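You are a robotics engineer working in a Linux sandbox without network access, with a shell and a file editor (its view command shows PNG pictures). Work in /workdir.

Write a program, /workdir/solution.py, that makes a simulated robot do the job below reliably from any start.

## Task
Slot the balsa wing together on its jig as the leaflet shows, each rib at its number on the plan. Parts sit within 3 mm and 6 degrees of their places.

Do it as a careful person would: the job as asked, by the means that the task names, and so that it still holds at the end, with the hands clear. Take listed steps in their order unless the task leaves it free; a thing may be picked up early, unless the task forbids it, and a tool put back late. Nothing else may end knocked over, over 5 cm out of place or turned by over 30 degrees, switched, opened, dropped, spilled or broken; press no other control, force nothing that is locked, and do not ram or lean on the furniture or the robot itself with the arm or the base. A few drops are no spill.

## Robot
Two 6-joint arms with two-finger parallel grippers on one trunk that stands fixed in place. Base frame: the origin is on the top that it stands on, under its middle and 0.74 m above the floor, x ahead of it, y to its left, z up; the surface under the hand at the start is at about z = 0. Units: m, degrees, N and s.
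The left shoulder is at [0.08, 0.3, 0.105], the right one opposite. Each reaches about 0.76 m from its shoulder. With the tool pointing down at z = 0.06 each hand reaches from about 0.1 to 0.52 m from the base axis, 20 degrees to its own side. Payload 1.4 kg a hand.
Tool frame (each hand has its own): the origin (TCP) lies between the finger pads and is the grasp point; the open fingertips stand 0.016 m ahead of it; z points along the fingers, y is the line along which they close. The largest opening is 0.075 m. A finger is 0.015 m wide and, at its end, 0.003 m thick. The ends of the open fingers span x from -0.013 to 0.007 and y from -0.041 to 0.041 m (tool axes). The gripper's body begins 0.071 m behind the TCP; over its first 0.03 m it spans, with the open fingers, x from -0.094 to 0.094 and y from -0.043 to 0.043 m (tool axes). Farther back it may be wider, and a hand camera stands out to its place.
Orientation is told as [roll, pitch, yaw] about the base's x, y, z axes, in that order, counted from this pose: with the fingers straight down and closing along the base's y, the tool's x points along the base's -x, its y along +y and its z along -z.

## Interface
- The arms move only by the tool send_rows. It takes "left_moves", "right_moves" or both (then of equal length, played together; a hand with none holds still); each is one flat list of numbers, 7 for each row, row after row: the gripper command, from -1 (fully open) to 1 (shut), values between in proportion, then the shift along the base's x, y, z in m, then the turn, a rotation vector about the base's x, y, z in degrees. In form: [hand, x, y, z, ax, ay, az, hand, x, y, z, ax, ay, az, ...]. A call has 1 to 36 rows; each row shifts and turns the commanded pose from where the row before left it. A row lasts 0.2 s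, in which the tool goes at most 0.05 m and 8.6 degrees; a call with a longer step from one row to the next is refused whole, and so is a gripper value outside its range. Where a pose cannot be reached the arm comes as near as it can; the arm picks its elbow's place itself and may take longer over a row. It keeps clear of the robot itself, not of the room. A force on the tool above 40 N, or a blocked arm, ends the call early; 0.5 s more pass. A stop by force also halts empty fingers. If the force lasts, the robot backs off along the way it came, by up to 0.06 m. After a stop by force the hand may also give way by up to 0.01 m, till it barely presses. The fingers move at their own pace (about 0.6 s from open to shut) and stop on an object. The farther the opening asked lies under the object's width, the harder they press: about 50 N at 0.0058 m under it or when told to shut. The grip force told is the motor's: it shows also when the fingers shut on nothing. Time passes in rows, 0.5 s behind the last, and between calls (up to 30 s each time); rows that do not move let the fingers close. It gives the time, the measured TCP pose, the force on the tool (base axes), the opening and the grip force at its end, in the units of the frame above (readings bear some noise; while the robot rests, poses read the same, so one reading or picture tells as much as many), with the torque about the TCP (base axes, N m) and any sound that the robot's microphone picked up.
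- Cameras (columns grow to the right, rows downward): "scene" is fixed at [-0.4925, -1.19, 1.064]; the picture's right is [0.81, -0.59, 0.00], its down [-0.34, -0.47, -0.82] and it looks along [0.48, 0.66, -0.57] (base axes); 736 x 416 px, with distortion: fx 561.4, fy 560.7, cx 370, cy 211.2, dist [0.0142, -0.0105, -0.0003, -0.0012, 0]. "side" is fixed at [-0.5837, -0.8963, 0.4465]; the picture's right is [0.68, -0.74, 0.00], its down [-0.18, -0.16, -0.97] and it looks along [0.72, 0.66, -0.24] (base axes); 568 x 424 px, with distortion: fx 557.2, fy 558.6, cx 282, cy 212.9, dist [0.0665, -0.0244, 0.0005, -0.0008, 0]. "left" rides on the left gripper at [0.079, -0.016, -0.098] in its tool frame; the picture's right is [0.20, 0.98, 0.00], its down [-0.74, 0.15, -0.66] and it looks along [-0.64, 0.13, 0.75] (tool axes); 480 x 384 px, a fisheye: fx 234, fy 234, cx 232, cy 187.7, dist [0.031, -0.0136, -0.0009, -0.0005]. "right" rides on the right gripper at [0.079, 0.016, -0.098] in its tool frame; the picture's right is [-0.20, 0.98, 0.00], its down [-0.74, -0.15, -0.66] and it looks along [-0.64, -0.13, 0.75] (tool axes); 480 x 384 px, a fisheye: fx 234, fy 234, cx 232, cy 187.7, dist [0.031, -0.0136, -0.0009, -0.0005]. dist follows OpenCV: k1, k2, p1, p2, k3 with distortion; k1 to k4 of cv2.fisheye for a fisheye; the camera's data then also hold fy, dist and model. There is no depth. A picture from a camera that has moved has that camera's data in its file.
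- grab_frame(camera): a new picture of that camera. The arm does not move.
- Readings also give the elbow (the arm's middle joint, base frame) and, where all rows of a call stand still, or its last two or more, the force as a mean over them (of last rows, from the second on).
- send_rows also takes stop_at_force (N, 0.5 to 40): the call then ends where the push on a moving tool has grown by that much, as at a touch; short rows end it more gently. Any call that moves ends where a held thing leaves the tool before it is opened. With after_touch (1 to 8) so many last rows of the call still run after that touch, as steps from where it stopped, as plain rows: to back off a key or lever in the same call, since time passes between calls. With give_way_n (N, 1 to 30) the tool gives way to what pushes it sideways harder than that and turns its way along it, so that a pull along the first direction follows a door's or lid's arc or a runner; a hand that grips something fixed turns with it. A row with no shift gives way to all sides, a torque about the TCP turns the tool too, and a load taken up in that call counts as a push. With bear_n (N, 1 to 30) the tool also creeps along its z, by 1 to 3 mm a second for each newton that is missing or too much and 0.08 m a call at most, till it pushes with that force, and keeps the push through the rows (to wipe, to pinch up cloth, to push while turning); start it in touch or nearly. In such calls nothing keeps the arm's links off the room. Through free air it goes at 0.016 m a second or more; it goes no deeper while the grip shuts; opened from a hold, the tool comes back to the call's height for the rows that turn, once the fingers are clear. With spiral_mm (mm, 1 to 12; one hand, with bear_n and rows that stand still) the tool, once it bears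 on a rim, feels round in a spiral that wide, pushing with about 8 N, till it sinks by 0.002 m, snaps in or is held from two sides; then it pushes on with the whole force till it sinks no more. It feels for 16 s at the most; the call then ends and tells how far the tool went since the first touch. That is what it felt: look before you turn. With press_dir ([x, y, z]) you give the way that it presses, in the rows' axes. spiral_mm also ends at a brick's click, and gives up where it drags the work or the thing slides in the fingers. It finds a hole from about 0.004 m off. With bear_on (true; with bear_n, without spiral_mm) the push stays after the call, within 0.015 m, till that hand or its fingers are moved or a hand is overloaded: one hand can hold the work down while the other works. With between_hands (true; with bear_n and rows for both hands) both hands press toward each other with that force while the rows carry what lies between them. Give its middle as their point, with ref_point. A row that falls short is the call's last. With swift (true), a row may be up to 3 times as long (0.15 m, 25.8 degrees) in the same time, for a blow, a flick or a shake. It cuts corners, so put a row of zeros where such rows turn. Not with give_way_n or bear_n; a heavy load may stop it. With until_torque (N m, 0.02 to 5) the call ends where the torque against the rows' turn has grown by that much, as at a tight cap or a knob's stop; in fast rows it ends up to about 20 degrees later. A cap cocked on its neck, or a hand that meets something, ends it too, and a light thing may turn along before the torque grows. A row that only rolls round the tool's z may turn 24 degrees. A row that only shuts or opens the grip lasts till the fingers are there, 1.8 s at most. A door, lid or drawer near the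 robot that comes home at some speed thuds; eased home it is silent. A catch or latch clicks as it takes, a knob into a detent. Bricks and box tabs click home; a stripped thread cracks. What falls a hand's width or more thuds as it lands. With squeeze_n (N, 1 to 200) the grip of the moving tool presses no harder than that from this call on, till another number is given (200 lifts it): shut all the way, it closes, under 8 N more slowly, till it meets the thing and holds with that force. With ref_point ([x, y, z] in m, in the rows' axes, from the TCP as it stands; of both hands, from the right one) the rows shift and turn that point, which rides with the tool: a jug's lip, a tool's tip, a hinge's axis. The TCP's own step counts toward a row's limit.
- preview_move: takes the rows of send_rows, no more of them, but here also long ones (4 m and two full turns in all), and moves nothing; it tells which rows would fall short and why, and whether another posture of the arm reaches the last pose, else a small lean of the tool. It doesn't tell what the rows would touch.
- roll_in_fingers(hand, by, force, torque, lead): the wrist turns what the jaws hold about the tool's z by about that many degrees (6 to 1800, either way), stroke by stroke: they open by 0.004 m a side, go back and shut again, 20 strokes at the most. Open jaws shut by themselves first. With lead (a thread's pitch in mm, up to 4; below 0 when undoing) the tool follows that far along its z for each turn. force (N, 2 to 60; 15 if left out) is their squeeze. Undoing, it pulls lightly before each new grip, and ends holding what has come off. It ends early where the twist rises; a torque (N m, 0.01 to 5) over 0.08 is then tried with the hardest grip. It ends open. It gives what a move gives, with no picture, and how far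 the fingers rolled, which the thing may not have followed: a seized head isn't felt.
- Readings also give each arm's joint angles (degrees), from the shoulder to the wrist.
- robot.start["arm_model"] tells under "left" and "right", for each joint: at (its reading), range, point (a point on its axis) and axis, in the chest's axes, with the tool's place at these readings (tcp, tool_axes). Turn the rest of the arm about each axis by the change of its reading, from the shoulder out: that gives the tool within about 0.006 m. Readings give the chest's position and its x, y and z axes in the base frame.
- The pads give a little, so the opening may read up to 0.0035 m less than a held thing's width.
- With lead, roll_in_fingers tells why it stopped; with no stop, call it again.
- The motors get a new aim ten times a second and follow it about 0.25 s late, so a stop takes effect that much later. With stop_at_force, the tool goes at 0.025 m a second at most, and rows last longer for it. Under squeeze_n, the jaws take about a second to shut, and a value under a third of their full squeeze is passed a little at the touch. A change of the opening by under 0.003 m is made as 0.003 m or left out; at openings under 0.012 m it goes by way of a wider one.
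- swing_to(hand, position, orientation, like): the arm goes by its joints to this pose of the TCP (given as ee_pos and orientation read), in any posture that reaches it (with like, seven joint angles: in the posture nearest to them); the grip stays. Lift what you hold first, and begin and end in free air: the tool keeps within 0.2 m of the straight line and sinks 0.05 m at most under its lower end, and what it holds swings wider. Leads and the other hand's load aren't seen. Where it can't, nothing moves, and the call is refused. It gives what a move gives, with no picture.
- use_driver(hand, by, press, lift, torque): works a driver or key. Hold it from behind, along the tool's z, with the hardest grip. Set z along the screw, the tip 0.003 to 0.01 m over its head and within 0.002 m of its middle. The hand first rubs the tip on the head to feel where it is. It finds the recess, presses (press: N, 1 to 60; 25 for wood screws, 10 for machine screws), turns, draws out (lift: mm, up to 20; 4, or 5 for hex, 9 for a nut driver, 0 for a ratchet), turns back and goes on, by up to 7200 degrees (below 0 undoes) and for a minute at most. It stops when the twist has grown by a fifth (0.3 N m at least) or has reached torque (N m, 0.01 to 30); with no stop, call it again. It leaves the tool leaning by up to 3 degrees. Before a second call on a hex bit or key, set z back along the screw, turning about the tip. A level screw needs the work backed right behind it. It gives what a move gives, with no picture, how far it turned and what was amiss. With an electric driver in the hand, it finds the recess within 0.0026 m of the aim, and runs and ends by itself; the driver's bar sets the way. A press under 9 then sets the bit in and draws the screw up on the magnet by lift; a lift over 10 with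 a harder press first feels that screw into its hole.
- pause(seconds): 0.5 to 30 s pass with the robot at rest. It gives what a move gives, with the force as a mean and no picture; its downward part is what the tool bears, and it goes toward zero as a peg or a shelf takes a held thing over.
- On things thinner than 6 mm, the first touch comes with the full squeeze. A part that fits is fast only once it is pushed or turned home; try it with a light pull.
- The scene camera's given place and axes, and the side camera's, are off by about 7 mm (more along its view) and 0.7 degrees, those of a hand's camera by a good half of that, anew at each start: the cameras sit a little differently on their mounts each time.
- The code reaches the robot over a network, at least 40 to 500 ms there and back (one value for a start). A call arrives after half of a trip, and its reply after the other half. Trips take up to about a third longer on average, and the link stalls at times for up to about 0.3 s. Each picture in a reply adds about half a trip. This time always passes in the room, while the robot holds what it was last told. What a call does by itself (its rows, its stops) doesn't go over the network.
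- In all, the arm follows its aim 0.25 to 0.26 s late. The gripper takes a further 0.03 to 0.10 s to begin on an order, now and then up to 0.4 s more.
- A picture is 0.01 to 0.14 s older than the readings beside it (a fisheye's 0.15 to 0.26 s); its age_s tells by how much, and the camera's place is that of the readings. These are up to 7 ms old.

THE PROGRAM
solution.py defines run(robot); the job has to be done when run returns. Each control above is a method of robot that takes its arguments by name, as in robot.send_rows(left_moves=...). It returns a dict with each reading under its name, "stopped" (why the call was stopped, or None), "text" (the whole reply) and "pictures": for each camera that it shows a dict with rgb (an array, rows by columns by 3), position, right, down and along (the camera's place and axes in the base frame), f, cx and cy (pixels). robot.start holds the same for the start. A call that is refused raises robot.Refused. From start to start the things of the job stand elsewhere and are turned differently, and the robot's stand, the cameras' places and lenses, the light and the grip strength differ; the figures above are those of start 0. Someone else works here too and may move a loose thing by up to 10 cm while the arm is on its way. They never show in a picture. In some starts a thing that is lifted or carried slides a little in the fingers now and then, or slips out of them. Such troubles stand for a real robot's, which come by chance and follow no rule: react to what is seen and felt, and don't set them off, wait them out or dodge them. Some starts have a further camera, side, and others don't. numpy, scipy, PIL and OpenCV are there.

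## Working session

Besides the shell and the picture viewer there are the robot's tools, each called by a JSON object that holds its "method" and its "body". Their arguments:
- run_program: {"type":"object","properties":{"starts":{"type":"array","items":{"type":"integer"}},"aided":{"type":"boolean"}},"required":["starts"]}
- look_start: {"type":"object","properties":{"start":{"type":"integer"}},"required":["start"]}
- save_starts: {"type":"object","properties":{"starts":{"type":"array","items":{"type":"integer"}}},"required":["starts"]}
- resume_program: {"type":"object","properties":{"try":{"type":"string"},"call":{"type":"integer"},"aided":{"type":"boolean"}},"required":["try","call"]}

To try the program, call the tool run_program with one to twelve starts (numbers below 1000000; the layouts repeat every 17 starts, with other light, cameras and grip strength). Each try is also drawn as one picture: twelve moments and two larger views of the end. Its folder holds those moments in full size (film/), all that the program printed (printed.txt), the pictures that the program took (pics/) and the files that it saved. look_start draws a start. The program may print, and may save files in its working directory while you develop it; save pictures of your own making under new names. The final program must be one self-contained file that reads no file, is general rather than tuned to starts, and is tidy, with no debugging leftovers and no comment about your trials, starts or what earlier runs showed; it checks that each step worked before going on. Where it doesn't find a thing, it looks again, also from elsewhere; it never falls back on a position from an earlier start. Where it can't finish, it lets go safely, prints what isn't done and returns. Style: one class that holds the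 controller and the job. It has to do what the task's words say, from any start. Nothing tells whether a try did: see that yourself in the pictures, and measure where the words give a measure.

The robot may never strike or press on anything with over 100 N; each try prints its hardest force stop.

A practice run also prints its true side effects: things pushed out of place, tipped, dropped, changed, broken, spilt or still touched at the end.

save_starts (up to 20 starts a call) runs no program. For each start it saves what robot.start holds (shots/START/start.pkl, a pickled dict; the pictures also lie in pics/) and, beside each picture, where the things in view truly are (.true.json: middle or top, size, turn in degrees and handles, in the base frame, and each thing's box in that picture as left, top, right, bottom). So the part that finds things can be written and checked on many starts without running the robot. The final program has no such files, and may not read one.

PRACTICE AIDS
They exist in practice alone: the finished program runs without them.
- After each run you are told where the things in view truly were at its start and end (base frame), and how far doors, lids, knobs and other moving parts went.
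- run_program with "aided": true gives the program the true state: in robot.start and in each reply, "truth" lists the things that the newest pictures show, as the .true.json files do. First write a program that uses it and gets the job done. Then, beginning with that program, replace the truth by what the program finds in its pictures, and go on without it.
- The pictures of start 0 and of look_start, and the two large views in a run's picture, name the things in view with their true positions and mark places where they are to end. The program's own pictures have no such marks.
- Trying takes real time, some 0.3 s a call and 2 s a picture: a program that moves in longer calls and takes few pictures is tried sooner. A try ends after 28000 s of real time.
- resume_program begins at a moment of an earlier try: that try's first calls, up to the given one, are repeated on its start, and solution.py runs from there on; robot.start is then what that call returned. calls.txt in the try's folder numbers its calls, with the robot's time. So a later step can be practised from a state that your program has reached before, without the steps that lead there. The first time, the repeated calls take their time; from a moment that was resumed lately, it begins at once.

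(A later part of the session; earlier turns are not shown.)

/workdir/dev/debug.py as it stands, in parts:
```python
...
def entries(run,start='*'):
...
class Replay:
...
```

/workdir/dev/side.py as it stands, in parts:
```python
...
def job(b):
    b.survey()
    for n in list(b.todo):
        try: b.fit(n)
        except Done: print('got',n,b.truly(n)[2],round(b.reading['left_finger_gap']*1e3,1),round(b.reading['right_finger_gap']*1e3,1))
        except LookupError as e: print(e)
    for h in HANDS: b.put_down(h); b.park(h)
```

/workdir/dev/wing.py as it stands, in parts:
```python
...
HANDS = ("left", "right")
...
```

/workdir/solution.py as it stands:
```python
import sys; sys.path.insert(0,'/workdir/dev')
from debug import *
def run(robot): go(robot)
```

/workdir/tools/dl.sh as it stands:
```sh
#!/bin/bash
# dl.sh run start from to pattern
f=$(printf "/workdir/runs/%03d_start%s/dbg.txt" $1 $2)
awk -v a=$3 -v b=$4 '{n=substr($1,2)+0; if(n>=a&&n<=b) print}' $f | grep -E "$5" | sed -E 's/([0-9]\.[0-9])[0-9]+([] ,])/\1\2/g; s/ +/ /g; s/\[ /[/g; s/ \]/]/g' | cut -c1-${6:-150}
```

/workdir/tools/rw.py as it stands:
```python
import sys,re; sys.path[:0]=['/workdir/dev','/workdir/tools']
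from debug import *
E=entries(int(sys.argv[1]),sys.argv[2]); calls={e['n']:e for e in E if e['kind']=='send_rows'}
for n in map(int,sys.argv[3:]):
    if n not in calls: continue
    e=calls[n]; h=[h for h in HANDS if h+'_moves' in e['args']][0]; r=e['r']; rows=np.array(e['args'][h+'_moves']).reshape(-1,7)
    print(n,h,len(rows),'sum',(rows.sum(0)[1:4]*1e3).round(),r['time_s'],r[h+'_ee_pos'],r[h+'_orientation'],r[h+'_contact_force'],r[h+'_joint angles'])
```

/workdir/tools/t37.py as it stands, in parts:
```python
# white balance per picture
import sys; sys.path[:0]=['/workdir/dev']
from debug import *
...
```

{"method": "run_program", "body": {"starts": [200,201,202,203,204,205,206,207,208,209,210,211], "aided": true}}

```text
start 200: the program ran to its end; ended at 1351 s after 710 calls; force stops 1, the hardest at 40 N; side effects: none; picture: runs/022_start200/film.png
truly, at the start (base frame, m): number one rib middle [0.388, -0.229, 0.018], turned 180.0 degrees; number two rib middle [0.289, -0.226, 0.018], turned -180.0 degrees; number three rib middle [0.454, -0.224, 0.018], turned 180.0 degrees; number four rib middle [0.223, -0.222, 0.018], turned -180.0 degrees; number five rib middle [0.355, -0.22, 0.018], turned -180.0 degrees; number six rib middle [0.487, -0.217, 0.018], turned -180.0 degrees; number seven rib middle [0.256, -0.215, 0.018], turned -180.0 degrees; number eight rib middle [0.421, -0.213, 0.018], turned -180.0 degrees; number nine rib middle [0.322, -0.211, 0.018], turned -180.0 degrees; main spar middle [0.327, 0.186, 0.019], turned -159.0 degrees; rear spar middle [0.381, 0.354, 0.018], turned 0.0 degrees; trailing edge strip middle [0.38, 0.472, 0.016], turned 6.0 degrees; leading edge dowel middle [0.383, 0.386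, 0.016], turned 0.0 degrees; top spar middle [0.383, 0.42, 0.016], turned 0.0 degrees; wing tip block middle [0.458, 0.028, 0.008], turned -171.0 degrees; black gear middle [0.343, -0.41, 0.019], turned -90.0 degrees
truly, at the end (base frame, m): number one rib middle [0.304, 0.25, 0.024], turned -90.0 degrees; number two rib middle [0.302, 0.21, 0.024], turned -90.0 degrees; number three rib middle [0.3, 0.17, 0.024], turned -90.0 degrees; number four rib middle [0.298, 0.13, 0.024], turned -90.0 degrees; number five rib middle [0.296, 0.09, 0.024], turned -90.0 degrees; number six rib middle [0.293, 0.05, 0.024], turned -90.0 degrees; number seven rib middle [0.291, 0.01, 0.024], turned -90.0 degrees; number eight rib middle [0.289, -0.03, 0.024], turned -90.0 degrees; number nine rib middle [0.287, -0.07, 0.024], turned -90.0 degrees; main spar middle [0.271, 0.087, 0.019], turned -90.0 degrees; rear spar middle [0.317, 0.087, 0.018], turned -90.0 degrees; trailing edge strip middle [0.365, 0.093, 0.016], turned -90.0 degrees; leading edge dowel middle [0.24, 0.094, 0.019], turned -90.0 degrees; top spar middle [0.271, 0.094, 0.033], turned -90.0 degrees; wing tip block middle [0.296, -0.088, 0.02], turned -90.0 degrees; ball bearing middle [0.233, -0.41, 0.017], turned -90.0 degrees
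the right arm stopped: stopped in row 1 (right hand): the force on the tool passed its limit at 40 N (the readings are from after the stop); the commanded pose is now the measured one
The wing is slotted together.
calls 710 sim 1350.9 cpu 90 wall 1100

start 201: the program ran to its end; ended at 1377 s after 716 calls; force stops 0; side effects: none; picture: runs/022_start201/film.png
truly, at the start (base frame, m): number one rib middle [0.388, -0.229, 0.018], turned 180.0 degrees; number two rib middle [0.289, -0.226, 0.018], turned -180.0 degrees; number three rib middle [0.454, -0.224, 0.018], turned 180.0 degrees; number four rib middle [0.223, -0.222, 0.018], turned -180.0 degrees; number five rib middle [0.355, -0.22, 0.018], turned -180.0 degrees; number six rib middle [0.487, -0.217, 0.018], turned -180.0 degrees; number seven rib middle [0.256, -0.215, 0.018], turned -180.0 degrees; number eight rib middle [0.421, -0.213, 0.018], turned -180.0 degrees; number nine rib middle [0.322, -0.211, 0.018], turned -180.0 degrees; main spar middle [0.327, 0.177, 0.019], turned 8.0 degrees; rear spar middle [0.381, 0.354, 0.018], turned 0.0 degrees; trailing edge strip middle [0.38, 0.472, 0.016], turned 6.0 degrees; leading edge dowel middle [0.383, 0.386, 0.016], turned 0.0 degrees; top spar middle [0.383, 0.42, 0.016], turned 0.0 degrees; wing tip block middle [0.465, -0.001, 0.008], turned 18.0 degrees; black gear middle [0.343, -0.41, 0.019], turned -90.0 degrees
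truly, at the end (base frame, m): number one rib middle [0.304, 0.25, 0.024], turned -90.0 degrees; number two rib middle [0.302, 0.21, 0.024], turned -90.0 degrees; number three rib middle [0.3, 0.17, 0.024], turned -90.0 degrees; number four rib middle [0.298, 0.13, 0.024], turned -90.0 degrees; number five rib middle [0.296, 0.09, 0.024], turned -90.0 degrees; number six rib middle [0.294, 0.05, 0.024], turned -90.0 degrees; number seven rib middle [0.291, 0.01, 0.024], turned -90.0 degrees; number eight rib middle [0.289, -0.03, 0.024], turned -90.0 degrees; number nine rib middle [0.287, -0.07, 0.024], turned -90.0 degrees; main spar middle [0.271, 0.087, 0.019], turned -90.0 degrees; rear spar middle [0.317, 0.087, 0.018], turned -90.0 degrees; trailing edge strip middle [0.365, 0.093, 0.016], turned -90.0 degrees; leading edge dowel middle [0.24, 0.093, 0.019], turned -90.0 degrees; top spar middle [0.271, 0.093, 0.033], turned -90.0 degrees; wing tip block middle [0.296, -0.088, 0.02], turned -89.0 degrees; ball bearing middle [0.233, -0.41, 0.017], turned -90.0 degrees
The wing is slotted together.
calls 716 sim 1377.3 cpu 91 wall 1120

start 202: the program ran to its end; ended at 1556 s after 739 calls; force stops 0; side effects: none; picture: runs/022_start202/film.png
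truly, at the start (base frame, m): number one rib middle [0.388, -0.229, 0.018], turned 180.0 degrees; number two rib middle [0.289, -0.226, 0.018], turned -180.0 degrees; number three rib middle [0.454, -0.224, 0.018], turned 180.0 degrees; number four rib middle [0.223, -0.222, 0.018], turned -180.0 degrees; number five rib middle [0.355, -0.22, 0.018], turned -180.0 degrees; number six rib middle [0.487, -0.217, 0.018], turned -180.0 degrees; number seven rib middle [0.256, -0.215, 0.018], turned -180.0 degrees; number eight rib middle [0.421, -0.213, 0.018], turned -180.0 degrees; number nine rib middle [0.322, -0.211, 0.018], turned -180.0 degrees; main spar middle [0.381, 0.322, 0.019], turned 0.0 degrees; rear spar middle [0.381, 0.354, 0.018], turned 0.0 degrees; trailing edge strip middle [0.38, 0.472, 0.016], turned 6.0 degrees; leading edge dowel middle [0.383, 0.386, 0.016], turned 0.0 degrees; top spar middle [0.383, 0.42, 0.016], turned 0.0 degrees; wing tip block middle [0.456, -0.052, 0.008], turned 2.0 degrees; black gear middle [0.343, -0.41, 0.019], turned -90.0 degrees
truly, at the end (base frame, m): number one rib middle [0.304, 0.25, 0.024], turned -90.0 degrees; number two rib middle [0.302, 0.21, 0.024], turned -90.0 degrees; number three rib middle [0.3, 0.17, 0.024], turned -90.0 degrees; number four rib middle [0.298, 0.13, 0.024], turned -90.0 degrees; number five rib middle [0.296, 0.09, 0.024], turned -90.0 degrees; number six rib middle [0.294, 0.05, 0.024], turned -90.0 degrees; number seven rib middle [0.291, 0.01, 0.024], turned -90.0 degrees; number eight rib middle [0.289, -0.03, 0.024], turned -90.0 degrees; number nine rib middle [0.287, -0.07, 0.024], turned -90.0 degrees; main spar middle [0.271, 0.087, 0.019], turned -90.0 degrees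; rear spar middle [0.317, 0.087, 0.018], turned -90.0 degrees; trailing edge strip middle [0.365, 0.093, 0.016], turned -90.0 degrees; leading edge dowel middle [0.24, 0.093, 0.019], turned -90.0 degrees; top spar middle [0.272, 0.094, 0.033], turned -90.0 degrees; wing tip block middle [0.295, -0.089, 0.02], turned -90.0 degrees; ball bearing middle [0.233, -0.41, 0.017], turned -90.0 degrees
The wing is slotted together.
calls 739 sim 1555.4 cpu 78 wall 1176

start 203: the program ran to its end; ended at 1551 s after 747 calls; force stops 0; side effects: none; picture: runs/022_start203/film.png
truly, at the start (base frame, m): number one rib middle [0.388, -0.229, 0.018], turned 180.0 degrees; number two rib middle [0.289, -0.226, 0.018], turned -180.0 degrees; number three rib middle [0.454, -0.224, 0.018], turned 180.0 degrees; number four rib middle [0.223, -0.222, 0.018], turned -180.0 degrees; number five rib middle [0.355, -0.22, 0.018], turned -180.0 degrees; number six rib middle [0.487, -0.217, 0.018], turned -180.0 degrees; number seven rib middle [0.256, -0.215, 0.018], turned -180.0 degrees; number eight rib middle [0.421, -0.213, 0.018], turned -180.0 degrees; number nine rib middle [0.322, -0.211, 0.018], turned -180.0 degrees; main spar middle [0.244, 0.065, 0.019], turned -131.0 degrees; rear spar middle [0.384, 0.341, 0.018], turned 1.0 degrees; trailing edge strip middle [0.38, 0.472, 0.016], turned 6.0 degrees; leading edge dowel middle [0.383, 0.386, 0.016], turned 0.0 degrees; top spar middle [0.383, 0.42, 0.016], turned 0.0 degrees; wing tip block middle [0.428, -0.057, 0.008], turned 179.0 degrees; black gear middle [0.343, -0.41, 0.019], turned -90.0 degrees
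truly, at the end (base frame, m): number one rib middle [0.304, 0.25, 0.024], turned -90.0 degrees; number two rib middle [0.302, 0.21, 0.024], turned -90.0 degrees; number three rib middle [0.3, 0.17, 0.024], turned -90.0 degrees; number four rib middle [0.298, 0.13, 0.024], turned -90.0 degrees; number five rib middle [0.295, 0.09, 0.024], turned -90.0 degrees; number six rib middle [0.293, 0.05, 0.024], turned -90.0 degrees; number seven rib middle [0.291, 0.01, 0.024], turned -90.0 degrees; number eight rib middle [0.289, -0.03, 0.024], turned -90.0 degrees; number nine rib middle [0.287, -0.07, 0.024], turned -90.0 degrees; main spar middle [0.271, 0.087, 0.019], turned -90.0 degrees; rear spar middle [0.317, 0.087, 0.018], turned -90.0 degrees; trailing edge strip middle [0.365, 0.093, 0.016], turned -90.0 degrees; leading edge dowel middle [0.24, 0.094, 0.019], turned -90.0 degrees; top spar middle [0.271, 0.093, 0.033], turned -90.0 degrees; wing tip block middle [0.296, -0.089, 0.02], turned -89.0 degrees; ball bearing middle [0.233, -0.41, 0.017], turned -90.0 degrees
The wing is slotted together.
calls 747 sim 1551.2 cpu 103 wall 1195

start 204: the program ran to its end; ended at 1411 s after 687 calls; force stops 0; side effects: none; picture: runs/022_start204/film.png
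truly, at the start (base frame, m): number one rib middle [0.388, -0.329, 0.018], turned 180.0 degrees; number two rib middle [0.289, -0.326, 0.018], turned -180.0 degrees; number three rib middle [0.454, -0.324, 0.018], turned 180.0 degrees; number four rib middle [0.223, -0.322, 0.018], turned -180.0 degrees; number five rib middle [0.355, -0.32, 0.018], turned -180.0 degrees; number six rib middle [0.487, -0.317, 0.018], turned -180.0 degrees; number seven rib middle [0.256, -0.315, 0.018], turned -180.0 degrees; number eight rib middle [0.421, -0.313, 0.018], turned -180.0 degrees; number nine rib middle [0.322, -0.311, 0.018], turned -180.0 degrees; main spar middle [0.261, 0.022, 0.019], turned 129.0 degrees; rear spar middle [0.381, 0.254, 0.018], turned 0.0 degrees; trailing edge strip middle [0.38, 0.372, 0.016], turned 6.0 degrees; leading edge dowel middle [0.383, 0.286, 0.016], turned 0.0 degrees; top spar middle [0.383, 0.32, 0.016], turned 0.0 degrees; wing tip block middle [0.452, -0.018, 0.008], turned 9.0 degrees; black gear middle [0.343, -0.51, 0.019], turned -90.0 degrees
truly, at the end (base frame, m): number one rib middle [0.305, 0.15, 0.024], turned -90.0 degrees; number two rib middle [0.302, 0.11, 0.024], turned -90.0 degrees; number three rib middle [0.3, 0.07, 0.024], turned -90.0 degrees; number four rib middle [0.298, 0.03, 0.024], turned -90.0 degrees; number five rib middle [0.296, -0.01, 0.024], turned -90.0 degrees; number six rib middle [0.293, -0.05, 0.024], turned -90.0 degrees; number seven rib middle [0.291, -0.09, 0.024], turned -90.0 degrees; number eight rib middle [0.289, -0.13, 0.024], turned -90.0 degrees; number nine rib middle [0.287, -0.17, 0.024], turned -90.0 degrees; main spar middle [0.271, -0.013, 0.019], turned -90.0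 degrees; rear spar middle [0.317, -0.013, 0.018], turned -90.0 degrees; trailing edge strip middle [0.365, -0.007, 0.016], turned -90.0 degrees; leading edge dowel middle [0.24, -0.006, 0.019], turned -90.0 degrees; top spar middle [0.271, -0.006, 0.033], turned -90.0 degrees; wing tip block middle [0.295, -0.188, 0.02], turned -90.0 degrees; ball bearing middle [0.233, -0.51, 0.017], turned -90.0 degrees
The wing is slotted together.
calls 687 sim 1411.1 cpu 92 wall 1156

start 205: the program ran to its end; ended at 1136 s after 588 calls; force stops 0; side effects: none; picture: runs/022_start205/film.png
truly, at the start (base frame, m): number one rib middle [0.388, -0.329, 0.018], turned 180.0 degrees; number two rib middle [0.289, -0.326, 0.018], turned -180.0 degrees; number three rib middle [0.454, -0.324, 0.018], turned 180.0 degrees; number four rib middle [0.223, -0.322, 0.018], turned -180.0 degrees; number five rib middle [0.355, -0.32, 0.018], turned -180.0 degrees; number six rib middle [0.487, -0.317, 0.018], turned -180.0 degrees; number seven rib middle [0.256, -0.315, 0.018], turned -180.0 degrees; number eight rib middle [0.421, -0.313, 0.018], turned -180.0 degrees; number nine rib middle [0.322, -0.311, 0.018], turned -180.0 degrees; main spar middle [0.357, 0.058, 0.019], turned -82.0 degrees; rear spar middle [0.381, 0.254, 0.018], turned 0.0 degrees; trailing edge strip middle [0.38, 0.372, 0.016], turned 6.0 degrees; leading edge dowel middle [0.383, 0.286, 0.016], turned 0.0 degrees; top spar middle [0.383, 0.32, 0.016], turned 0.0 degrees; wing tip block middle [0.476, -0.012, 0.008], turned -5.0 degrees; black gear middle [0.343, -0.51, 0.019], turned -90.0 degrees
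truly, at the end (base frame, m): number one rib middle [0.304, 0.15, 0.024], turned -90.0 degrees; number two rib middle [0.302, 0.11, 0.024], turned -90.0 degrees; number three rib middle [0.3, 0.07, 0.024], turned -90.0 degrees; number four rib middle [0.298, 0.03, 0.024], turned -90.0 degrees; number five rib middle [0.296, -0.01, 0.024], turned -90.0 degrees; number six rib middle [0.294, -0.05, 0.024], turned -90.0 degrees; number seven rib middle [0.291, -0.09, 0.024], turned -90.0 degrees; number eight rib middle [0.289, -0.13, 0.024], turned -90.0 degrees; number nine rib middle [0.287, -0.17, 0.024], turned -90.0 degrees; main spar middle [0.271, -0.013, 0.019], turned -90.0 degrees; rear spar middle [0.317, -0.013, 0.018], turned -90.0 degrees; trailing edge strip middle [0.364, -0.007, 0.016], turned -90.0 degrees; leading edge dowel middle [0.24, -0.007, 0.019], turned -90.0 degrees; top spar middle [0.271, -0.007, 0.033], turned -90.0 degrees; wing tip block middle [0.296, -0.189, 0.02], turned -89.0 degrees; brass gear middle [0.288, -0.51, 0.019], turned -90.0 degrees
The wing is slotted together.
calls 588 sim 1135.7 cpu 78 wall 930

start 206: the program ran to its end; ended at 1409 s after 751 calls; force stops 0; side effects: none; picture: runs/022_start206/film.png
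truly, at the start (base frame, m): number one rib middle [0.388, -0.229, 0.018], turned 180.0 degrees; number two rib middle [0.289, -0.226, 0.018], turned -180.0 degrees; number three rib middle [0.454, -0.224, 0.018], turned 180.0 degrees; number four rib middle [0.223, -0.222, 0.018], turned -180.0 degrees; number five rib middle [0.355, -0.22, 0.018], turned -180.0 degrees; number six rib middle [0.487, -0.217, 0.018], turned -180.0 degrees; number seven rib middle [0.256, -0.215, 0.018], turned -180.0 degrees; number eight rib middle [0.421, -0.213, 0.018], turned -180.0 degrees; number nine rib middle [0.322, -0.211, 0.018], turned -180.0 degrees; main spar middle [0.24, 0.111, 0.019], turned -156.0 degrees; rear spar middle [0.381, 0.354, 0.018], turned 0.0 degrees; trailing edge strip middle [0.38, 0.472, 0.016], turned 6.0 degrees; leading edge dowel middle [0.383, 0.386, 0.016], turned 0.0 degrees; top spar middle [0.383, 0.42, 0.016], turned 0.0 degrees; wing tip block middle [0.6, -0.244, 0.008], turned 171.0 degrees; black gear middle [0.343, -0.41, 0.019], turned -90.0 degrees
truly, at the end (base frame, m): number one rib middle [0.304, 0.25, 0.024], turned -90.0 degrees; number two rib middle [0.302, 0.21, 0.024], turned -90.0 degrees; number three rib middle [0.3, 0.17, 0.024], turned -90.0 degrees; number four rib middle [0.297, 0.13, 0.024], turned -90.0 degrees; number five rib middle [0.295, 0.09, 0.024], turned -90.0 degrees; number six rib middle [0.293, 0.05, 0.024], turned -90.0 degrees; number seven rib middle [0.29, 0.01, 0.024], turned -90.0 degrees; number eight rib middle [0.288, -0.03, 0.024], turned -90.0 degrees; number nine rib middle [0.286, -0.07, 0.024], turned -90.0 degrees; main spar middle [0.271, 0.087, 0.019], turned -90.0 degrees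; rear spar middle [0.317, 0.087, 0.018], turned -90.0 degrees; trailing edge strip middle [0.365, 0.093, 0.016], turned -90.0 degrees; leading edge dowel middle [0.24, 0.094, 0.019], turned -90.0 degrees; top spar middle [0.271, 0.093, 0.033], turned -90.0 degrees; wing tip block middle [0.296, -0.089, 0.02], turned -89.0 degrees; output gear middle [0.288, -0.46, 0.026], turned -90.0 degrees
The wing is slotted together.
calls 751 sim 1408.6 cpu 90 wall 1113

start 207: the program ran to its end; ended at 1356 s after 654 calls; force stops 1, the hardest at 40 N; side effects: none; picture: runs/022_start207/film.png
truly, at the start (base frame, m): number one rib middle [0.388, -0.329, 0.018], turned 180.0 degrees; number two rib middle [0.289, -0.326, 0.018], turned -180.0 degrees; number three rib middle [0.454, -0.324, 0.018], turned 180.0 degrees; number four rib middle [0.223, -0.322, 0.018], turned -180.0 degrees; number five rib middle [0.355, -0.32, 0.018], turned -180.0 degrees; number six rib middle [0.487, -0.317, 0.018], turned -180.0 degrees; number seven rib middle [0.256, -0.315, 0.018], turned -180.0 degrees; number eight rib middle [0.421, -0.313, 0.018], turned -180.0 degrees; number nine rib middle [0.322, -0.311, 0.018], turned -180.0 degrees; main spar middle [0.381, 0.222, 0.019], turned 0.0 degrees; rear spar middle [0.381, 0.254, 0.018], turned 0.0 degrees; trailing edge strip middle [0.38, 0.372, 0.016], turned 6.0 degrees; leading edge dowel middle [0.383, 0.286, 0.016], turned 0.0 degrees; top spar middle [0.383, 0.32, 0.016], turned 0.0 degrees; wing tip block middle [0.452, -0.12, 0.008], turned 4.0 degrees; black gear middle [0.343, -0.51, 0.019], turned -90.0 degrees
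truly, at the end (base frame, m): number one rib middle [0.305, 0.15, 0.024], turned -90.0 degrees; number two rib middle [0.302, 0.11, 0.024], turned -90.0 degrees; number three rib middle [0.3, 0.07, 0.024], turned -90.0 degrees; number four rib middle [0.298, 0.03, 0.024], turned -90.0 degrees; number five rib middle [0.296, -0.01, 0.024], turned -90.0 degrees; number six rib middle [0.293, -0.05, 0.024], turned -90.0 degrees; number seven rib middle [0.291, -0.09, 0.024], turned -90.0 degrees; number eight rib middle [0.289, -0.13, 0.024], turned -90.0 degrees; number nine rib middle [0.286, -0.17, 0.024], turned -90.0 degrees; main spar middle [0.271, -0.013, 0.019], turned -90.0 degrees; rear spar middle [0.317, -0.013, 0.018], turned -90.0 degrees; trailing edge strip middle [0.365, -0.007, 0.016], turned -90.0 degrees; leading edge dowel middle [0.24, -0.007, 0.019], turned -90.0 degrees; top spar middle [0.271, -0.006, 0.033], turned -90.0 degrees; wing tip block middle [0.296, -0.189, 0.02], turned -90.0 degrees; ball bearing middle [0.233, -0.51, 0.017], turned -90.0 degrees
the right arm stopped: stopped in row 1 (right hand): the force on the tool passed its limit at 40 N (the readings are from after the stop); the commanded pose is now the measured one
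The wing is slotted together.
calls 654 sim 1355.5 cpu 72 wall 1076

start 208: the program ran to its end; ended at 1518 s after 683 calls; force stops 0; side effects: none; picture: runs/022_start208/film.png
truly, at the start (base frame, m): number one rib middle [0.388, -0.229, 0.018], turned 180.0 degrees; number two rib middle [0.289, -0.226, 0.018], turned -180.0 degrees; number three rib middle [0.454, -0.224, 0.018], turned 180.0 degrees; number four rib middle [0.223, -0.222, 0.018], turned -180.0 degrees; number five rib middle [0.355, -0.22, 0.018], turned -180.0 degrees; number six rib middle [0.487, -0.217, 0.018], turned -180.0 degrees; number seven rib middle [0.256, -0.215, 0.018], turned -180.0 degrees; number eight rib middle [0.421, -0.213, 0.018], turned -180.0 degrees; number nine rib middle [0.322, -0.211, 0.018], turned -180.0 degrees; main spar middle [0.278, 0.097, 0.019], turned 154.0 degrees; rear spar middle [0.381, 0.354, 0.018], turned 0.0 degrees; trailing edge strip middle [0.38, 0.472, 0.016], turned 6.0 degrees; leading edge dowel middle [0.383, 0.386, 0.016], turned 0.0 degrees; top spar middle [0.383, 0.42, 0.016], turned 0.0 degrees; wing tip block middle [0.469, -0.053, 0.008], turned -3.0 degrees; black gear middle [0.343, -0.41, 0.019], turned -90.0 degrees
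truly, at the end (base frame, m): number one rib middle [0.304, 0.25, 0.024], turned -90.0 degrees; number two rib middle [0.302, 0.21, 0.024], turned -90.0 degrees; number three rib middle [0.3, 0.17, 0.024], turned -90.0 degrees; number four rib middle [0.298, 0.13, 0.024], turned -90.0 degrees; number five rib middle [0.296, 0.09, 0.024], turned -90.0 degrees; number six rib middle [0.294, 0.05, 0.024], turned -90.0 degrees; number seven rib middle [0.291, 0.01, 0.024], turned -90.0 degrees; number eight rib middle [0.289, -0.03, 0.024], turned -90.0 degrees; number nine rib middle [0.287, -0.07, 0.024], turned -90.0 degrees; main spar middle [0.271, 0.087, 0.019], turned -90.0 degrees; rear spar middle [0.317, 0.087, 0.018], turned -90.0 degrees; trailing edge strip middle [0.364, 0.093, 0.016], turned -90.0 degrees; leading edge dowel middle [0.24, 0.093, 0.019], turned -90.0 degrees; top spar middle [0.271, 0.093, 0.033], turned -90.0 degrees; wing tip block middle [0.296, -0.089, 0.02], turned -89.0 degrees; ball bearing middle [0.233, -0.41, 0.017], turned -90.0 degrees
The wing is slotted together.
calls 683 sim 1518.1 cpu 89 wall 1158

start 209: the program ran to its end; ended at 1333 s after 602 calls; force stops 0; side effects: none; picture: runs/022_start209/film.png
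truly, at the start (base frame, m): number one rib middle [0.388, -0.329, 0.018], turned 180.0 degrees; number two rib middle [0.289, -0.326, 0.018], turned -180.0 degrees; number three rib middle [0.454, -0.324, 0.018], turned 180.0 degrees; number four rib middle [0.223, -0.322, 0.018], turned -180.0 degrees; number five rib middle [0.355, -0.32, 0.018], turned -180.0 degrees; number six rib middle [0.487, -0.317, 0.018], turned -180.0 degrees; number seven rib middle [0.256, -0.315, 0.018], turned -180.0 degrees; number eight rib middle [0.421, -0.313, 0.018], turned -180.0 degrees; number nine rib middle [0.322, -0.311, 0.018], turned -180.0 degrees; main spar middle [0.201, 0.088, 0.018], turned -35.0 degrees; rear spar middle [0.383, 0.239, 0.018], turned 1.0 degrees; trailing edge strip middle [0.38, 0.372, 0.016], turned 6.0 degrees; leading edge dowel middle [0.383, 0.286, 0.016], turned 0.0 degrees; top spar middle [0.383, 0.32, 0.016], turned 0.0 degrees; wing tip block middle [0.456, -0.147, 0.008], turned -14.0 degrees; black gear middle [0.343, -0.51, 0.019], turned -90.0 degrees
truly, at the end (base frame, m): number one rib middle [0.305, 0.15, 0.024], turned -90.0 degrees; number two rib middle [0.302, 0.11, 0.024], turned -90.0 degrees; number three rib middle [0.3, 0.07, 0.024], turned -90.0 degrees; number four rib middle [0.298, 0.03, 0.024], turned -90.0 degrees; number five rib middle [0.296, -0.01, 0.024], turned -90.0 degrees; number six rib middle [0.294, -0.05, 0.024], turned -90.0 degrees; number seven rib middle [0.291, -0.09, 0.024], turned -90.0 degrees; number eight rib middle [0.289, -0.13, 0.024], turned -90.0 degrees; number nine rib middle [0.287, -0.17, 0.024], turned -90.0 degrees; main spar middle [0.271, -0.013, 0.019], turned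 -90.0 degrees; rear spar middle [0.317, -0.013, 0.018], turned -90.0 degrees; trailing edge strip middle [0.365, -0.007, 0.016], turned -90.0 degrees; leading edge dowel middle [0.24, -0.006, 0.019], turned -90.0 degrees; top spar middle [0.271, -0.006, 0.033], turned -90.0 degrees; wing tip block middle [0.296, -0.189, 0.02], turned -89.0 degrees; ball bearing middle [0.233, -0.51, 0.017], turned -90.0 degrees
The wing is slotted together.
calls 602 sim 1332.8 cpu 93 wall 1037

start 210: the program ran to its end; ended at 1321 s after 697 calls; force stops 0; side effects: none; picture: runs/022_start210/film.png
truly, at the start (base frame, m): number one rib middle [0.388, -0.229, 0.018], turned 180.0 degrees; number two rib middle [0.289, -0.226, 0.018], turned -180.0 degrees; number three rib middle [0.454, -0.224, 0.018], turned 180.0 degrees; number four rib middle [0.223, -0.222, 0.018], turned -180.0 degrees; number five rib middle [0.355, -0.22, 0.018], turned -180.0 degrees; number six rib middle [0.487, -0.217, 0.018], turned -180.0 degrees; number seven rib middle [0.256, -0.215, 0.018], turned -180.0 degrees; number eight rib middle [0.421, -0.213, 0.018], turned -180.0 degrees; number nine rib middle [0.322, -0.211, 0.018], turned -180.0 degrees; main spar middle [0.321, 0.02, 0.019], turned 125.0 degrees; rear spar middle [0.381, 0.354, 0.018], turned 0.0 degrees; trailing edge strip middle [0.38, 0.472, 0.016], turned 6.0 degrees; leading edge dowel middle [0.383, 0.386, 0.016], turned 0.0 degrees; top spar middle [0.383, 0.42, 0.016], turned 0.0 degrees; wing tip block middle [0.477, 0.021, 0.008], turned 4.0 degrees; black gear middle [0.343, -0.41, 0.019], turned -90.0 degrees
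truly, at the end (base frame, m): number one rib middle [0.304, 0.25, 0.024], turned -90.0 degrees; number two rib middle [0.302, 0.21, 0.024], turned -90.0 degrees; number three rib middle [0.3, 0.17, 0.024], turned -90.0 degrees; number four rib middle [0.298, 0.13, 0.024], turned -90.0 degrees; number five rib middle [0.296, 0.09, 0.024], turned -90.0 degrees; number six rib middle [0.294, 0.05, 0.024], turned -90.0 degrees; number seven rib middle [0.291, 0.01, 0.024], turned -90.0 degrees; number eight rib middle [0.289, -0.03, 0.024], turned -90.0 degrees; number nine rib middle [0.287, -0.07, 0.024], turned -90.0 degrees; main spar middle [0.271, 0.087, 0.019], turned -90.0 degrees; rear spar middle [0.317, 0.087, 0.018], turned -90.0 degrees; trailing edge strip middle [0.365, 0.093, 0.016], turned -90.0 degrees; leading edge dowel middle [0.24, 0.093, 0.019], turned -90.0 degrees; top spar middle [0.271, 0.094, 0.033], turned -90.0 degrees; wing tip block middle [0.296, -0.089, 0.02], turned -89.0 degrees; ball bearing middle [0.233, -0.41, 0.017], turned -90.0 degrees
The wing is slotted together.
calls 697 sim 1321.0 cpu 88 wall 1059

start 211: the program ran to its end; ended at 1652 s after 747 calls; force stops 0; side effects: none; picture: runs/022_start211/film.png
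truly, at the start (base frame, m): number one rib middle [0.388, -0.229, 0.018], turned 180.0 degrees; number two rib middle [0.289, -0.226, 0.018], turned -180.0 degrees; number three rib middle [0.454, -0.224, 0.018], turned 180.0 degrees; number four rib middle [0.223, -0.222, 0.018], turned -180.0 degrees; number five rib middle [0.355, -0.22, 0.018], turned -180.0 degrees; number six rib middle [0.487, -0.217, 0.018], turned -180.0 degrees; number seven rib middle [0.256, -0.215, 0.018], turned -180.0 degrees; number eight rib middle [0.421, -0.213, 0.018], turned -180.0 degrees; number nine rib middle [0.322, -0.211, 0.018], turned -180.0 degrees; main spar middle [0.296, 0.096, 0.019], turned 118.0 degrees; rear spar middle [0.381, 0.354, 0.018], turned 0.0 degrees; trailing edge strip middle [0.38, 0.472, 0.016], turned 6.0 degrees; leading edge dowel middle [0.383, 0.386, 0.016], turned 0.0 degrees; top spar middle [0.383, 0.42, 0.016], turned 0.0 degrees; wing tip block middle [0.465, 0.028, 0.008], turned 3.0 degrees; black gear middle [0.343, -0.41, 0.019], turned -90.0 degrees
truly, at the end (base frame, m): number one rib middle [0.304, 0.25, 0.024], turned -90.0 degrees; number two rib middle [0.302, 0.21, 0.024], turned -90.0 degrees; number three rib middle [0.3, 0.17, 0.024], turned -90.0 degrees; number four rib middle [0.298, 0.13, 0.024], turned -90.0 degrees; number five rib middle [0.296, 0.09, 0.024], turned -90.0 degrees; number six rib middle [0.294, 0.05, 0.024], turned -90.0 degrees; number seven rib middle [0.291, 0.01, 0.024], turned -90.0 degrees; number eight rib middle [0.289, -0.03, 0.024], turned -90.0 degrees; number nine rib middle [0.287, -0.07, 0.024], turned -90.0 degrees; main spar middle [0.271, 0.087, 0.019], turned -90.0 degrees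; rear spar middle [0.317, 0.087, 0.018], turned -90.0 degrees; trailing edge strip middle [0.365, 0.093, 0.016], turned -90.0 degrees; leading edge dowel middle [0.241, 0.093, 0.019], turned -90.0 degrees; top spar middle [0.272, 0.094, 0.033], turned -90.0 degrees; wing tip block middle [0.296, -0.089, 0.02], turned -89.0 degrees; ball bearing middle [0.233, -0.41, 0.017], turned -90.0 degrees
The wing is slotted together.
calls 747 sim 1652.0 cpu 94 wall 1244
```

```bash
cd /workdir && python tools/ev.py 22 2>&1 | cut -c1-220 | head -40; grep -n TROUBLE runs/022_*/dbg.txt | cut -c1-150
```

```text
200
   [287] STOP stopped in row 1 (right hand): the force on the tool passed its limit at 40 N (the reading
201
202
203
   [545-561] rib 8 [0.288, -0.03, 0.028] -> [0.289, -0.03, 0.024] yaw -90.0 tilt 0
204
   [95-113] main spar [0.272, -0.013, 0.023] -> [0.271, -0.013, 0.019] yaw -90.0 tilt 0
205
206
207
   [386] STOP stopped in row 1 (right hand): the force on the tool passed its limit at 40 N (the reading
208
209
210
211
runs/022_start200/dbg.txt:293:[287] TROUBLE the right arm stopped: stopped in row 1 (right hand): the force on the tool passed its limit at 40 N (the 
runs/022_start207/dbg.txt:372:[386] TROUBLE the right arm stopped: stopped in row 1 (right hand): the force on the tool passed its limit at 40 N (the 
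```

```bash
cd /workdir && tools/dl.sh 22 200 278 300 "plan|TROUBLE|steer|down|lowered|gap" 170; python tools/rw.py 22 200 284 285 286 287 288 289; tools/dl.sh 22 207 377 398 "plan|TROUBLE|steer|down|lowered|gap" 170;  python tools/rw.py 22 207 383 384 385 386 387 388
```

```text
[282] steer [-1.8 -0.2 -2.4 0.3 0.2 -0.2] aim [-0.1 0.0 -0. 0.0 -0.0 0.0] trim [1.8 0.1 -0.3 -0.1 -0.0 0.1] -1.4
[285] steer [0.8 0.4 0.7 -0.0 -0.2 -0.0] aim [0.1 0.0 0.0 0.0 0.4 0.0] trim [1.0 -0.3 -0.9 -0.0 0.1 0.2] 0.3
[287] TROUBLE the right arm stopped: stopped in row 1 (right hand): the force on the tool passed its limit at 40 N (the readings are from after the stop); the commanded p
[291] plan rib 3 right grip 13 fetch [0 0] 0.1 direct inf (array([238.5, -30.1, 12.]), -90)
[295] steer [1.2 -1.0 0.2 -0.0 -0.1 -0.2] aim [0.2 0.3 0. 0.0 0.0 -0.0] trim [-0.7 0.4 -0.5 0.1 0.0 0.0] -1.4
[298] steer [-0.7 0.3 -0.8 -0.0 0.1 0.0] aim [0.2 -0.0 -0.2 0.1 -0.0 -0.0] trim [-0.2 0.4 0.3 0.1 -0.0 0.0] -1.0
[300] gap 2.5999999999999996
284 right 12 sum [-0.  0. -0.] 546.6 [0.4581, -0.2151, 0.0318] [-0.8, 0.8, 93.8] [-0.1, -0.6, 0.3] [18.4, 33.7, 0.0, 82.2, 63.6, 90.9, -75.4]
286 right 4 sum [0. 0. 0.] 549.0 [0.4579, -0.2152, 0.0317] [-0.7, 0.8, 93.8] [1.6, 0.5, 1.3] [18.4, 33.7, 0.0, 82.2, 63.5, 90.9, -75.4]
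287 right 4 sum [0. 0. 0.] 549.9 [0.4571, -0.2155, 0.0329] [-0.7, 0.8, 93.8] [-1.4, 1.1, -0.2] [18.4, 33.6, 0.0, 82.2, 63.8, 91.0, -75.4]
288 right 3 sum [0. 0. 0.] 551.3 [0.4571, -0.2155, 0.033] [-0.7, 0.8, 93.8] [0.5, -0.3, 0.4] [18.4, 33.6, 0.0, 82.2, 63.8, 91.0, -75.4]
289 right 6 sum [ 0. -0. 37.] 553.1 [0.4587, -0.2161, 0.0677] [-0.8, 0.8, 93.7] [-0.5, 0.4, -2.7] [18.3, 32.6, 0.0, 75.7, 71.1, 91.0, -75.4]
[378] steer [-0.1 2.3 1.3 0.0 0.1 0.0] aim [-0.0 -0. -0. 0.0 -0.0 -0.0] trim [-0.6 -1.4 1.4 0.2 -0.0 0.1] 1.1
[381] steer [-0.8 -0.1 -1.8 0.0 0.3 -0.0] aim [0.1 0.1 0.0 -0.1 0.2 0.0] trim [-0.1 -1.6 2.2 0.2 -0.2 0.0] 0.9
[384] steer [0.4 0.8 0.3 -0.1 0.0 0.1] aim [0.0 0.0 0.1 -0.0 -0.0 0.0] trim [-0.3 -2.3 1.9 0.3 -0.2 -0.0] -0.8
[386] TROUBLE the right arm stopped: stopped in row 1 (right hand): the force on the tool passed its limit at 40 N (the readings are from after the stop); the commanded p
[390] plan rib 6 right grip 4 fetch [0 0] 1.0 direct 1.0 None
[394] steer [0.4 0.2 0.3 -0.1 -0.2 -0.0] aim [0.0 0.3 0. 0.0 -0.0 0.1] trim [-0.2 0.3 -0.5 0.0 0.1 0.1] -2.0
[397] steer [-1.0 -0.0 -1.3 0.0 0.3 0.0] aim [0.0 0.1 0.1 -0.1 0.0 0.] trim [0.4 0.1 0.2 0. -0.0 0.0] 0.2
383 right 12 sum [-0.  0. -0.] 819.9 [0.4869, -0.311, 0.031] [-1.1, -0.1, -89.1] [0.8, -0.4, -0.8] [-7.3, 39.1, 0.0, 73.5, 68.5, 90.2, 81.9]
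385 right 4 sum [0. 0. 0.] 822.5 [0.487, -0.3111, 0.031] [-1.1, -0.1, -89.1] [-1.4, 0.0, -1.2] [-7.3, 39.1, 0.0, 73.5, 68.5, 90.2, 81.8]
386 right 4 sum [0. 0. 0.] 823.5 [0.4872, -0.3108, 0.0325] [-0.9, 0.0, -89.1] [-1.8, -0.1, -0.4] [-7.3, 38.9, 0.0, 73.4, 68.6, 90.1, 81.8]
387 right 3 sum [0. 0. 0.] 825.0 [0.4867, -0.3109, 0.0323] [-1.0, 0.1, -89.1] [2.5, 0.4, 1.0] [-7.3, 38.9, 0.0, 73.4, 68.7, 90.1, 81.8]
388 right 6 sum [-0. -0. 37.] 827.0 [0.4872, -0.31, 0.0668] [-1.1, 0.1, -89.0] [-1.0, 0.2, -2.4] [-7.2, 38.4, 0.0, 66.5, 76.2, 90.1, 81.8]
```

```bash
cd /workdir && grep -h -o "stopped in row [0-9]* ([a-z]* hand): the force on the tool passed its limit at [0-9]* N" runs/0{1,2}*/printed.txt | awk '{print "row",$4,$(NF-1)}' | sort | uniq -c; python - <<'P'
import sys; sys.path[:0]=['/workdir/dev']
from debug import *
for st,ns in ((200,(286,287,299,300)),(207,(385,386))):
    R=Replay(22,st)
    for n in ns:
        e=R.calls[n]; print(n,e['args']['right_moves'][0],e['r']['right_finger_gap'],e['r']['right_finger_force'],e['r']['time_s'],e['r']['text'][:200].replace('\n',' '))
P
```

```text
      6 row 1 40
      1 row 12 41
286 0.88 0.006 0.0 549.0 time_s: 549.0 left_ee_pos: [0.2404, 0.4662, 0.1309] left_orientation: [0.6, -6.3, 29.9] left_contact_force: [-1.7, 0.0, -1.4] left_mean force: [-1.01, -0.71, -0.38] left_ft_torque: [0.03, -0.03, 0.09]
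287 1.0 0.0034 0.1 549.9 time_s: 549.9 left_ee_pos: [0.2405, 0.4663, 0.131] left_orientation: [0.6, -6.3, 30.0] left_contact_force: [0.3, -0.2, 0.8] left_mean force: [-0.7, -0.74, -0.02] left_ft_torque: [0.03, -0.03, 0.02] le
299 0.88 0.0044 0.0 570.3 time_s: 570.3 left_ee_pos: [0.2405, 0.4663, 0.1309] left_orientation: [0.6, -6.3, 30.0] left_contact_force: [0.1, 0.2, -0.2] left_mean force: [-0.26, -0.03, -0.14] left_ft_torque: [0.02, 0.01, -0.02] 
300 1.0 0.0026 22.8 572.6 time_s: 572.6 left_ee_pos: [0.2405, 0.4663, 0.1309] left_orientation: [0.6, -6.3, 30.0] left_contact_force: [0.0, 0.0, 0.4] left_mean force: [0.2, -0.04, -0.06] left_ft_torque: [-0.01, -0.01, 0.0] lef
385 0.88 0.0061 0.1 822.5 time_s: 822.5 left_ee_pos: [0.2619, 0.4408, 0.1325] left_orientation: [-0.7, -2.2, 30.0] left_contact_force: [0.2, 0.1, 0.7] left_mean force: [-0.32, -0.2, -0.14] left_ft_torque: [-0.03, -0.01, 0.01] 
386 1.0 0.003 0.7 823.5 time_s: 823.5 left_ee_pos: [0.2619, 0.4408, 0.1325] left_orientation: [-0.7, -2.2, 30.0] left_contact_force: [-0.5, 0.0, -0.7] left_mean force: [0.14, 0.71, -0.24] left_ft_torque: [0.0, 0.01, -0.04] l
```

```bash
cd /workdir && python - <<'P'
import sys; sys.path[:0]=['/workdir/dev']
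from debug import *
from collections import Counter
C=Counter(); S=Counter()
for d in sorted(glob.glob('runs/01[4-9]_*')+glob.glob('runs/02*')):
    if not os.path.exists(d+'/log.pkl'): continue
    last={h:(None,None,None) for h in HANDS}; prev={h:None for h in HANDS}
    for e in entries(int(d[5:8]),d.split('start')[1]):
        if e['kind']!='send_rows': continue
        h='left' if 'left_moves' in e['args'] else 'right'; c=e['args'][h+'_moves'][0]; g=e['r'][h+'_finger_gap']
        if c==1 and last[h][0]!=1 and last[h][1]<0.013:
            k=(round(g*1e3),round(last[h][1]*2e3)/2); C[k]+=1; S[k]+=bool(e['r']['stopped'])
            if e['r']['stopped']: print(d,e['n'],last[h],g)
        last[h]=(c,g,last[h][1])
for k in sorted(C): print(k,C[k],S[k],end='; ')
P
```

```text
runs/016_start47 252 (0.88, 0.0059, 0.0169) 0.0024
runs/022_start200 287 (0.88, 0.006, 0.017) 0.0034
runs/022_start207 386 (0.88, 0.0061, 0.0171) 0.003
(2, 3.0) 3 0; (2, 3.5) 11 0; (2, 4.0) 10 0; (2, 4.5) 15 0; (2, 5.0) 13 0; (2, 5.5) 22 0; (2, 6.0) 23 1; (2, 6.5) 1 0; (2, 10.5) 2 0; (3, 3.0) 5 0; (3, 3.5) 32 0; (3, 4.0) 37 0; (3, 4.5) 27 0; (3, 5.0) 54 0; (3, 5.5) 87 0; (3, 6.0) 120 2; (3, 6.5) 15 0; (3, 7.0) 10 0; (3, 7.5) 1 0; (3, 10.0) 1 0; (3, 10.5) 3 0; (3, 11.0) 1 0; (4, 5.0) 2 0; (4, 5.5) 9 0; (4, 6.0) 8 0; (4, 6.5) 5 0; (4, 7.0) 5 0; (4, 7.5) 2 0; (4, 8.0) 6 0; (4, 8.5) 4 0; (4, 9.0) 2 0; (4, 10.0) 3 0; (4, 10.5) 2 0; (4, 11.0) 1 0; (4, 11.5) 1 0; (4, 12.0) 3 0; (4, 12.5) 1 0; (4, 13.0) 2 0; (5, 5.5) 1 0; (5, 7.0) 5 0; (5, 7.5) 8 0; (5, 8.0) 6 0; (5, 8.5) 10 0; (5, 9.0) 5 0; (5, 9.5) 2 0; (5, 10.5) 3 0; (5, 11.0) 3 0; (5, 12.0) 1 0; (5, 13.0) 2 0; (6, 9.0) 1 0; (7, 7.5) 1 0; (7, 8.5) 3 0; (7, 9.0) 9 0; (7, 9.5) 8 0; (7, 10.0) 11 0; (7, 10.5) 7 0; (7, 11.5) 2 0; (7, 12.0) 3 0; (7, 12.5) 1 0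; (10, 11.5) 1 0; (10, 12.0) 2 0; (10, 12.5) 1 0; 
```

```bash
cd /workdir && ./mkfinal && cp final.py solution.py && cp final.py final_023.py && grep -n -i -E "say|truth|trial[s]? [a-z]+ start|debug|open\(|pickle|mmdeg|run [0-9]" solution.py | head; python -m pyflakes solution.py 2>&1 | head -5; awk 'length>127' solution.py; sed -n 19,135p solution.py
```

```text
1801 lines; longest 127
python3.13: No module named pyflakes

MM = 1e-3
DEG = np.pi / 180
HANDS = ("left", "right")
DOWN = np.diag([-1.0, 1.0, -1.0, 1.0])


# ---------------------------------------------------------------- geometry

def norm(vectors):
    return np.linalg.norm(vectors, axis=-1)


def unit(vectors):
    return vectors / (norm(vectors)[..., None] + 1e-15)


def skew(v):
    return np.array([[0, -v[2], v[1]], [v[2], 0, -v[0]], [-v[1], v[0], 0]])


def pose(place=(0, 0, 0), axes=np.eye(3)):
    frame = np.eye(4)
    frame[:3, :3], frame[:3, 3] = axes, place
    return frame


def pose_from_axes(place, axes):
    u, _, v = np.linalg.svd(np.transpose(axes))
    return pose(place, u @ v)


def shift(x=0.0, y=0.0, z=0.0):
    return pose((x, y, z))


def turn(roll=0.0, pitch=0.0, yaw=0.0):
    return pose(axes=Rotation.from_euler("xyz", [roll, pitch, yaw], degrees=True).as_matrix())


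def spin(axis, angle):
    return turn(*np.eye(3)[axis] * angle)


def levelled(frame):
    return shift(*frame[:3, 3]) @ turn(yaw=np.arctan2(frame[1, 0], frame[0, 0]) / DEG)


def inverse(frame):
    return pose(-frame[:3, :3].T @ frame[:3, 3], frame[:3, :3].T)


def apply(frame, points):
    return np.asarray(points) @ frame[:3, :3].T + frame[:3, 3]


def nudged(frame, step):
    """The frame after a shift and a rotation vector in its own axes."""
    return frame @ pose(step[:3], Rotation.from_rotvec(step[3:]).as_matrix())


def own_step(old, new):
    """The step, in its own axes, that takes one frame to another."""
    change = inverse(old) @ new
    return np.r_[change[:3, 3], Rotation.from_matrix(change[:3, :3]).as_rotvec()]


def moved(frame, step):
    """The frame after a shift and a rotation vector in its parent's axes."""
    return pose(frame[:3, 3] + step[:3], Rotation.from_rotvec(step[3:]).as_matrix() @ frame[:3, :3])


def base_step(old, new):
    """The steps, in the parent's axes, that take frames to others."""
    change = Rotation.from_matrix(new[..., :3, :3] @ np.swapaxes(old[..., :3, :3], -1, -2))
    return np.concatenate([new[..., :3, 3] - old[..., :3, 3], change.as_rotvec()], -1)


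def adjoint(frame):
    axes = frame[:3, :3]
    return np.block([[axes, skew(frame[:3, 3]) @ axes], [np.zeros((3, 3)), axes]])


def doubt(millimetres, degrees):
    """The covariance of a pose from its spreads along and about its axes."""
    return np.diag(np.r_[np.ones(3) * millimetres * MM, np.ones(3) * degrees * DEG] ** 2)


def spread(counts):
    """For runs of these lengths: each element's run and its index within it."""
    run = np.repeat(np.arange(len(counts)), counts)
    return run, np.arange(len(run)) - np.repeat(np.cumsum(counts) - counts, counts)


# -------------------------------------------------------------- kinematics

def make_chain(start, hand):
    model = start["arm_model"][hand]
    chest = pose_from_axes(start["chest position"], start["chest axes"])
    real = norm(model["axis"]) > 0.5
    return Record(home=np.radians(model["at"])[real], limits=np.radians(model["range"])[real].T,
                  points=apply(chest, model["point"])[real],
                  axes=unit(np.array(model["axis"])[real] @ chest[:3, :3].T),
                  tool=chest @ pose_from_axes(model["tcp"], model["tool_axes"]))


def forward(chain, joints):
    """Tool poses and their Jacobians (base axes) for one or many sets of joint angles."""
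    frame = np.broadcast_to(np.eye(4), joints.shape[:-1] + (4, 4))
    points, axes = [], []
    for point, axis, angle in zip(chain.points, chain.axes, (joints - chain.home).T):
        points.append(frame[..., :3, :3] @ point + frame[..., :3, 3])
        axes.append(frame[..., :3, :3] @ axis)
        screw = np.zeros((4, 4))
        screw[:3, :3], screw[:3, 3] = skew(axis), skew(point) @ axis
        angle = np.asarray(angle)[..., None, None]
        frame = frame @ (np.eye(4) + np.sin(angle) * screw + (1 - np.cos(angle)) * (screw @ screw))
```

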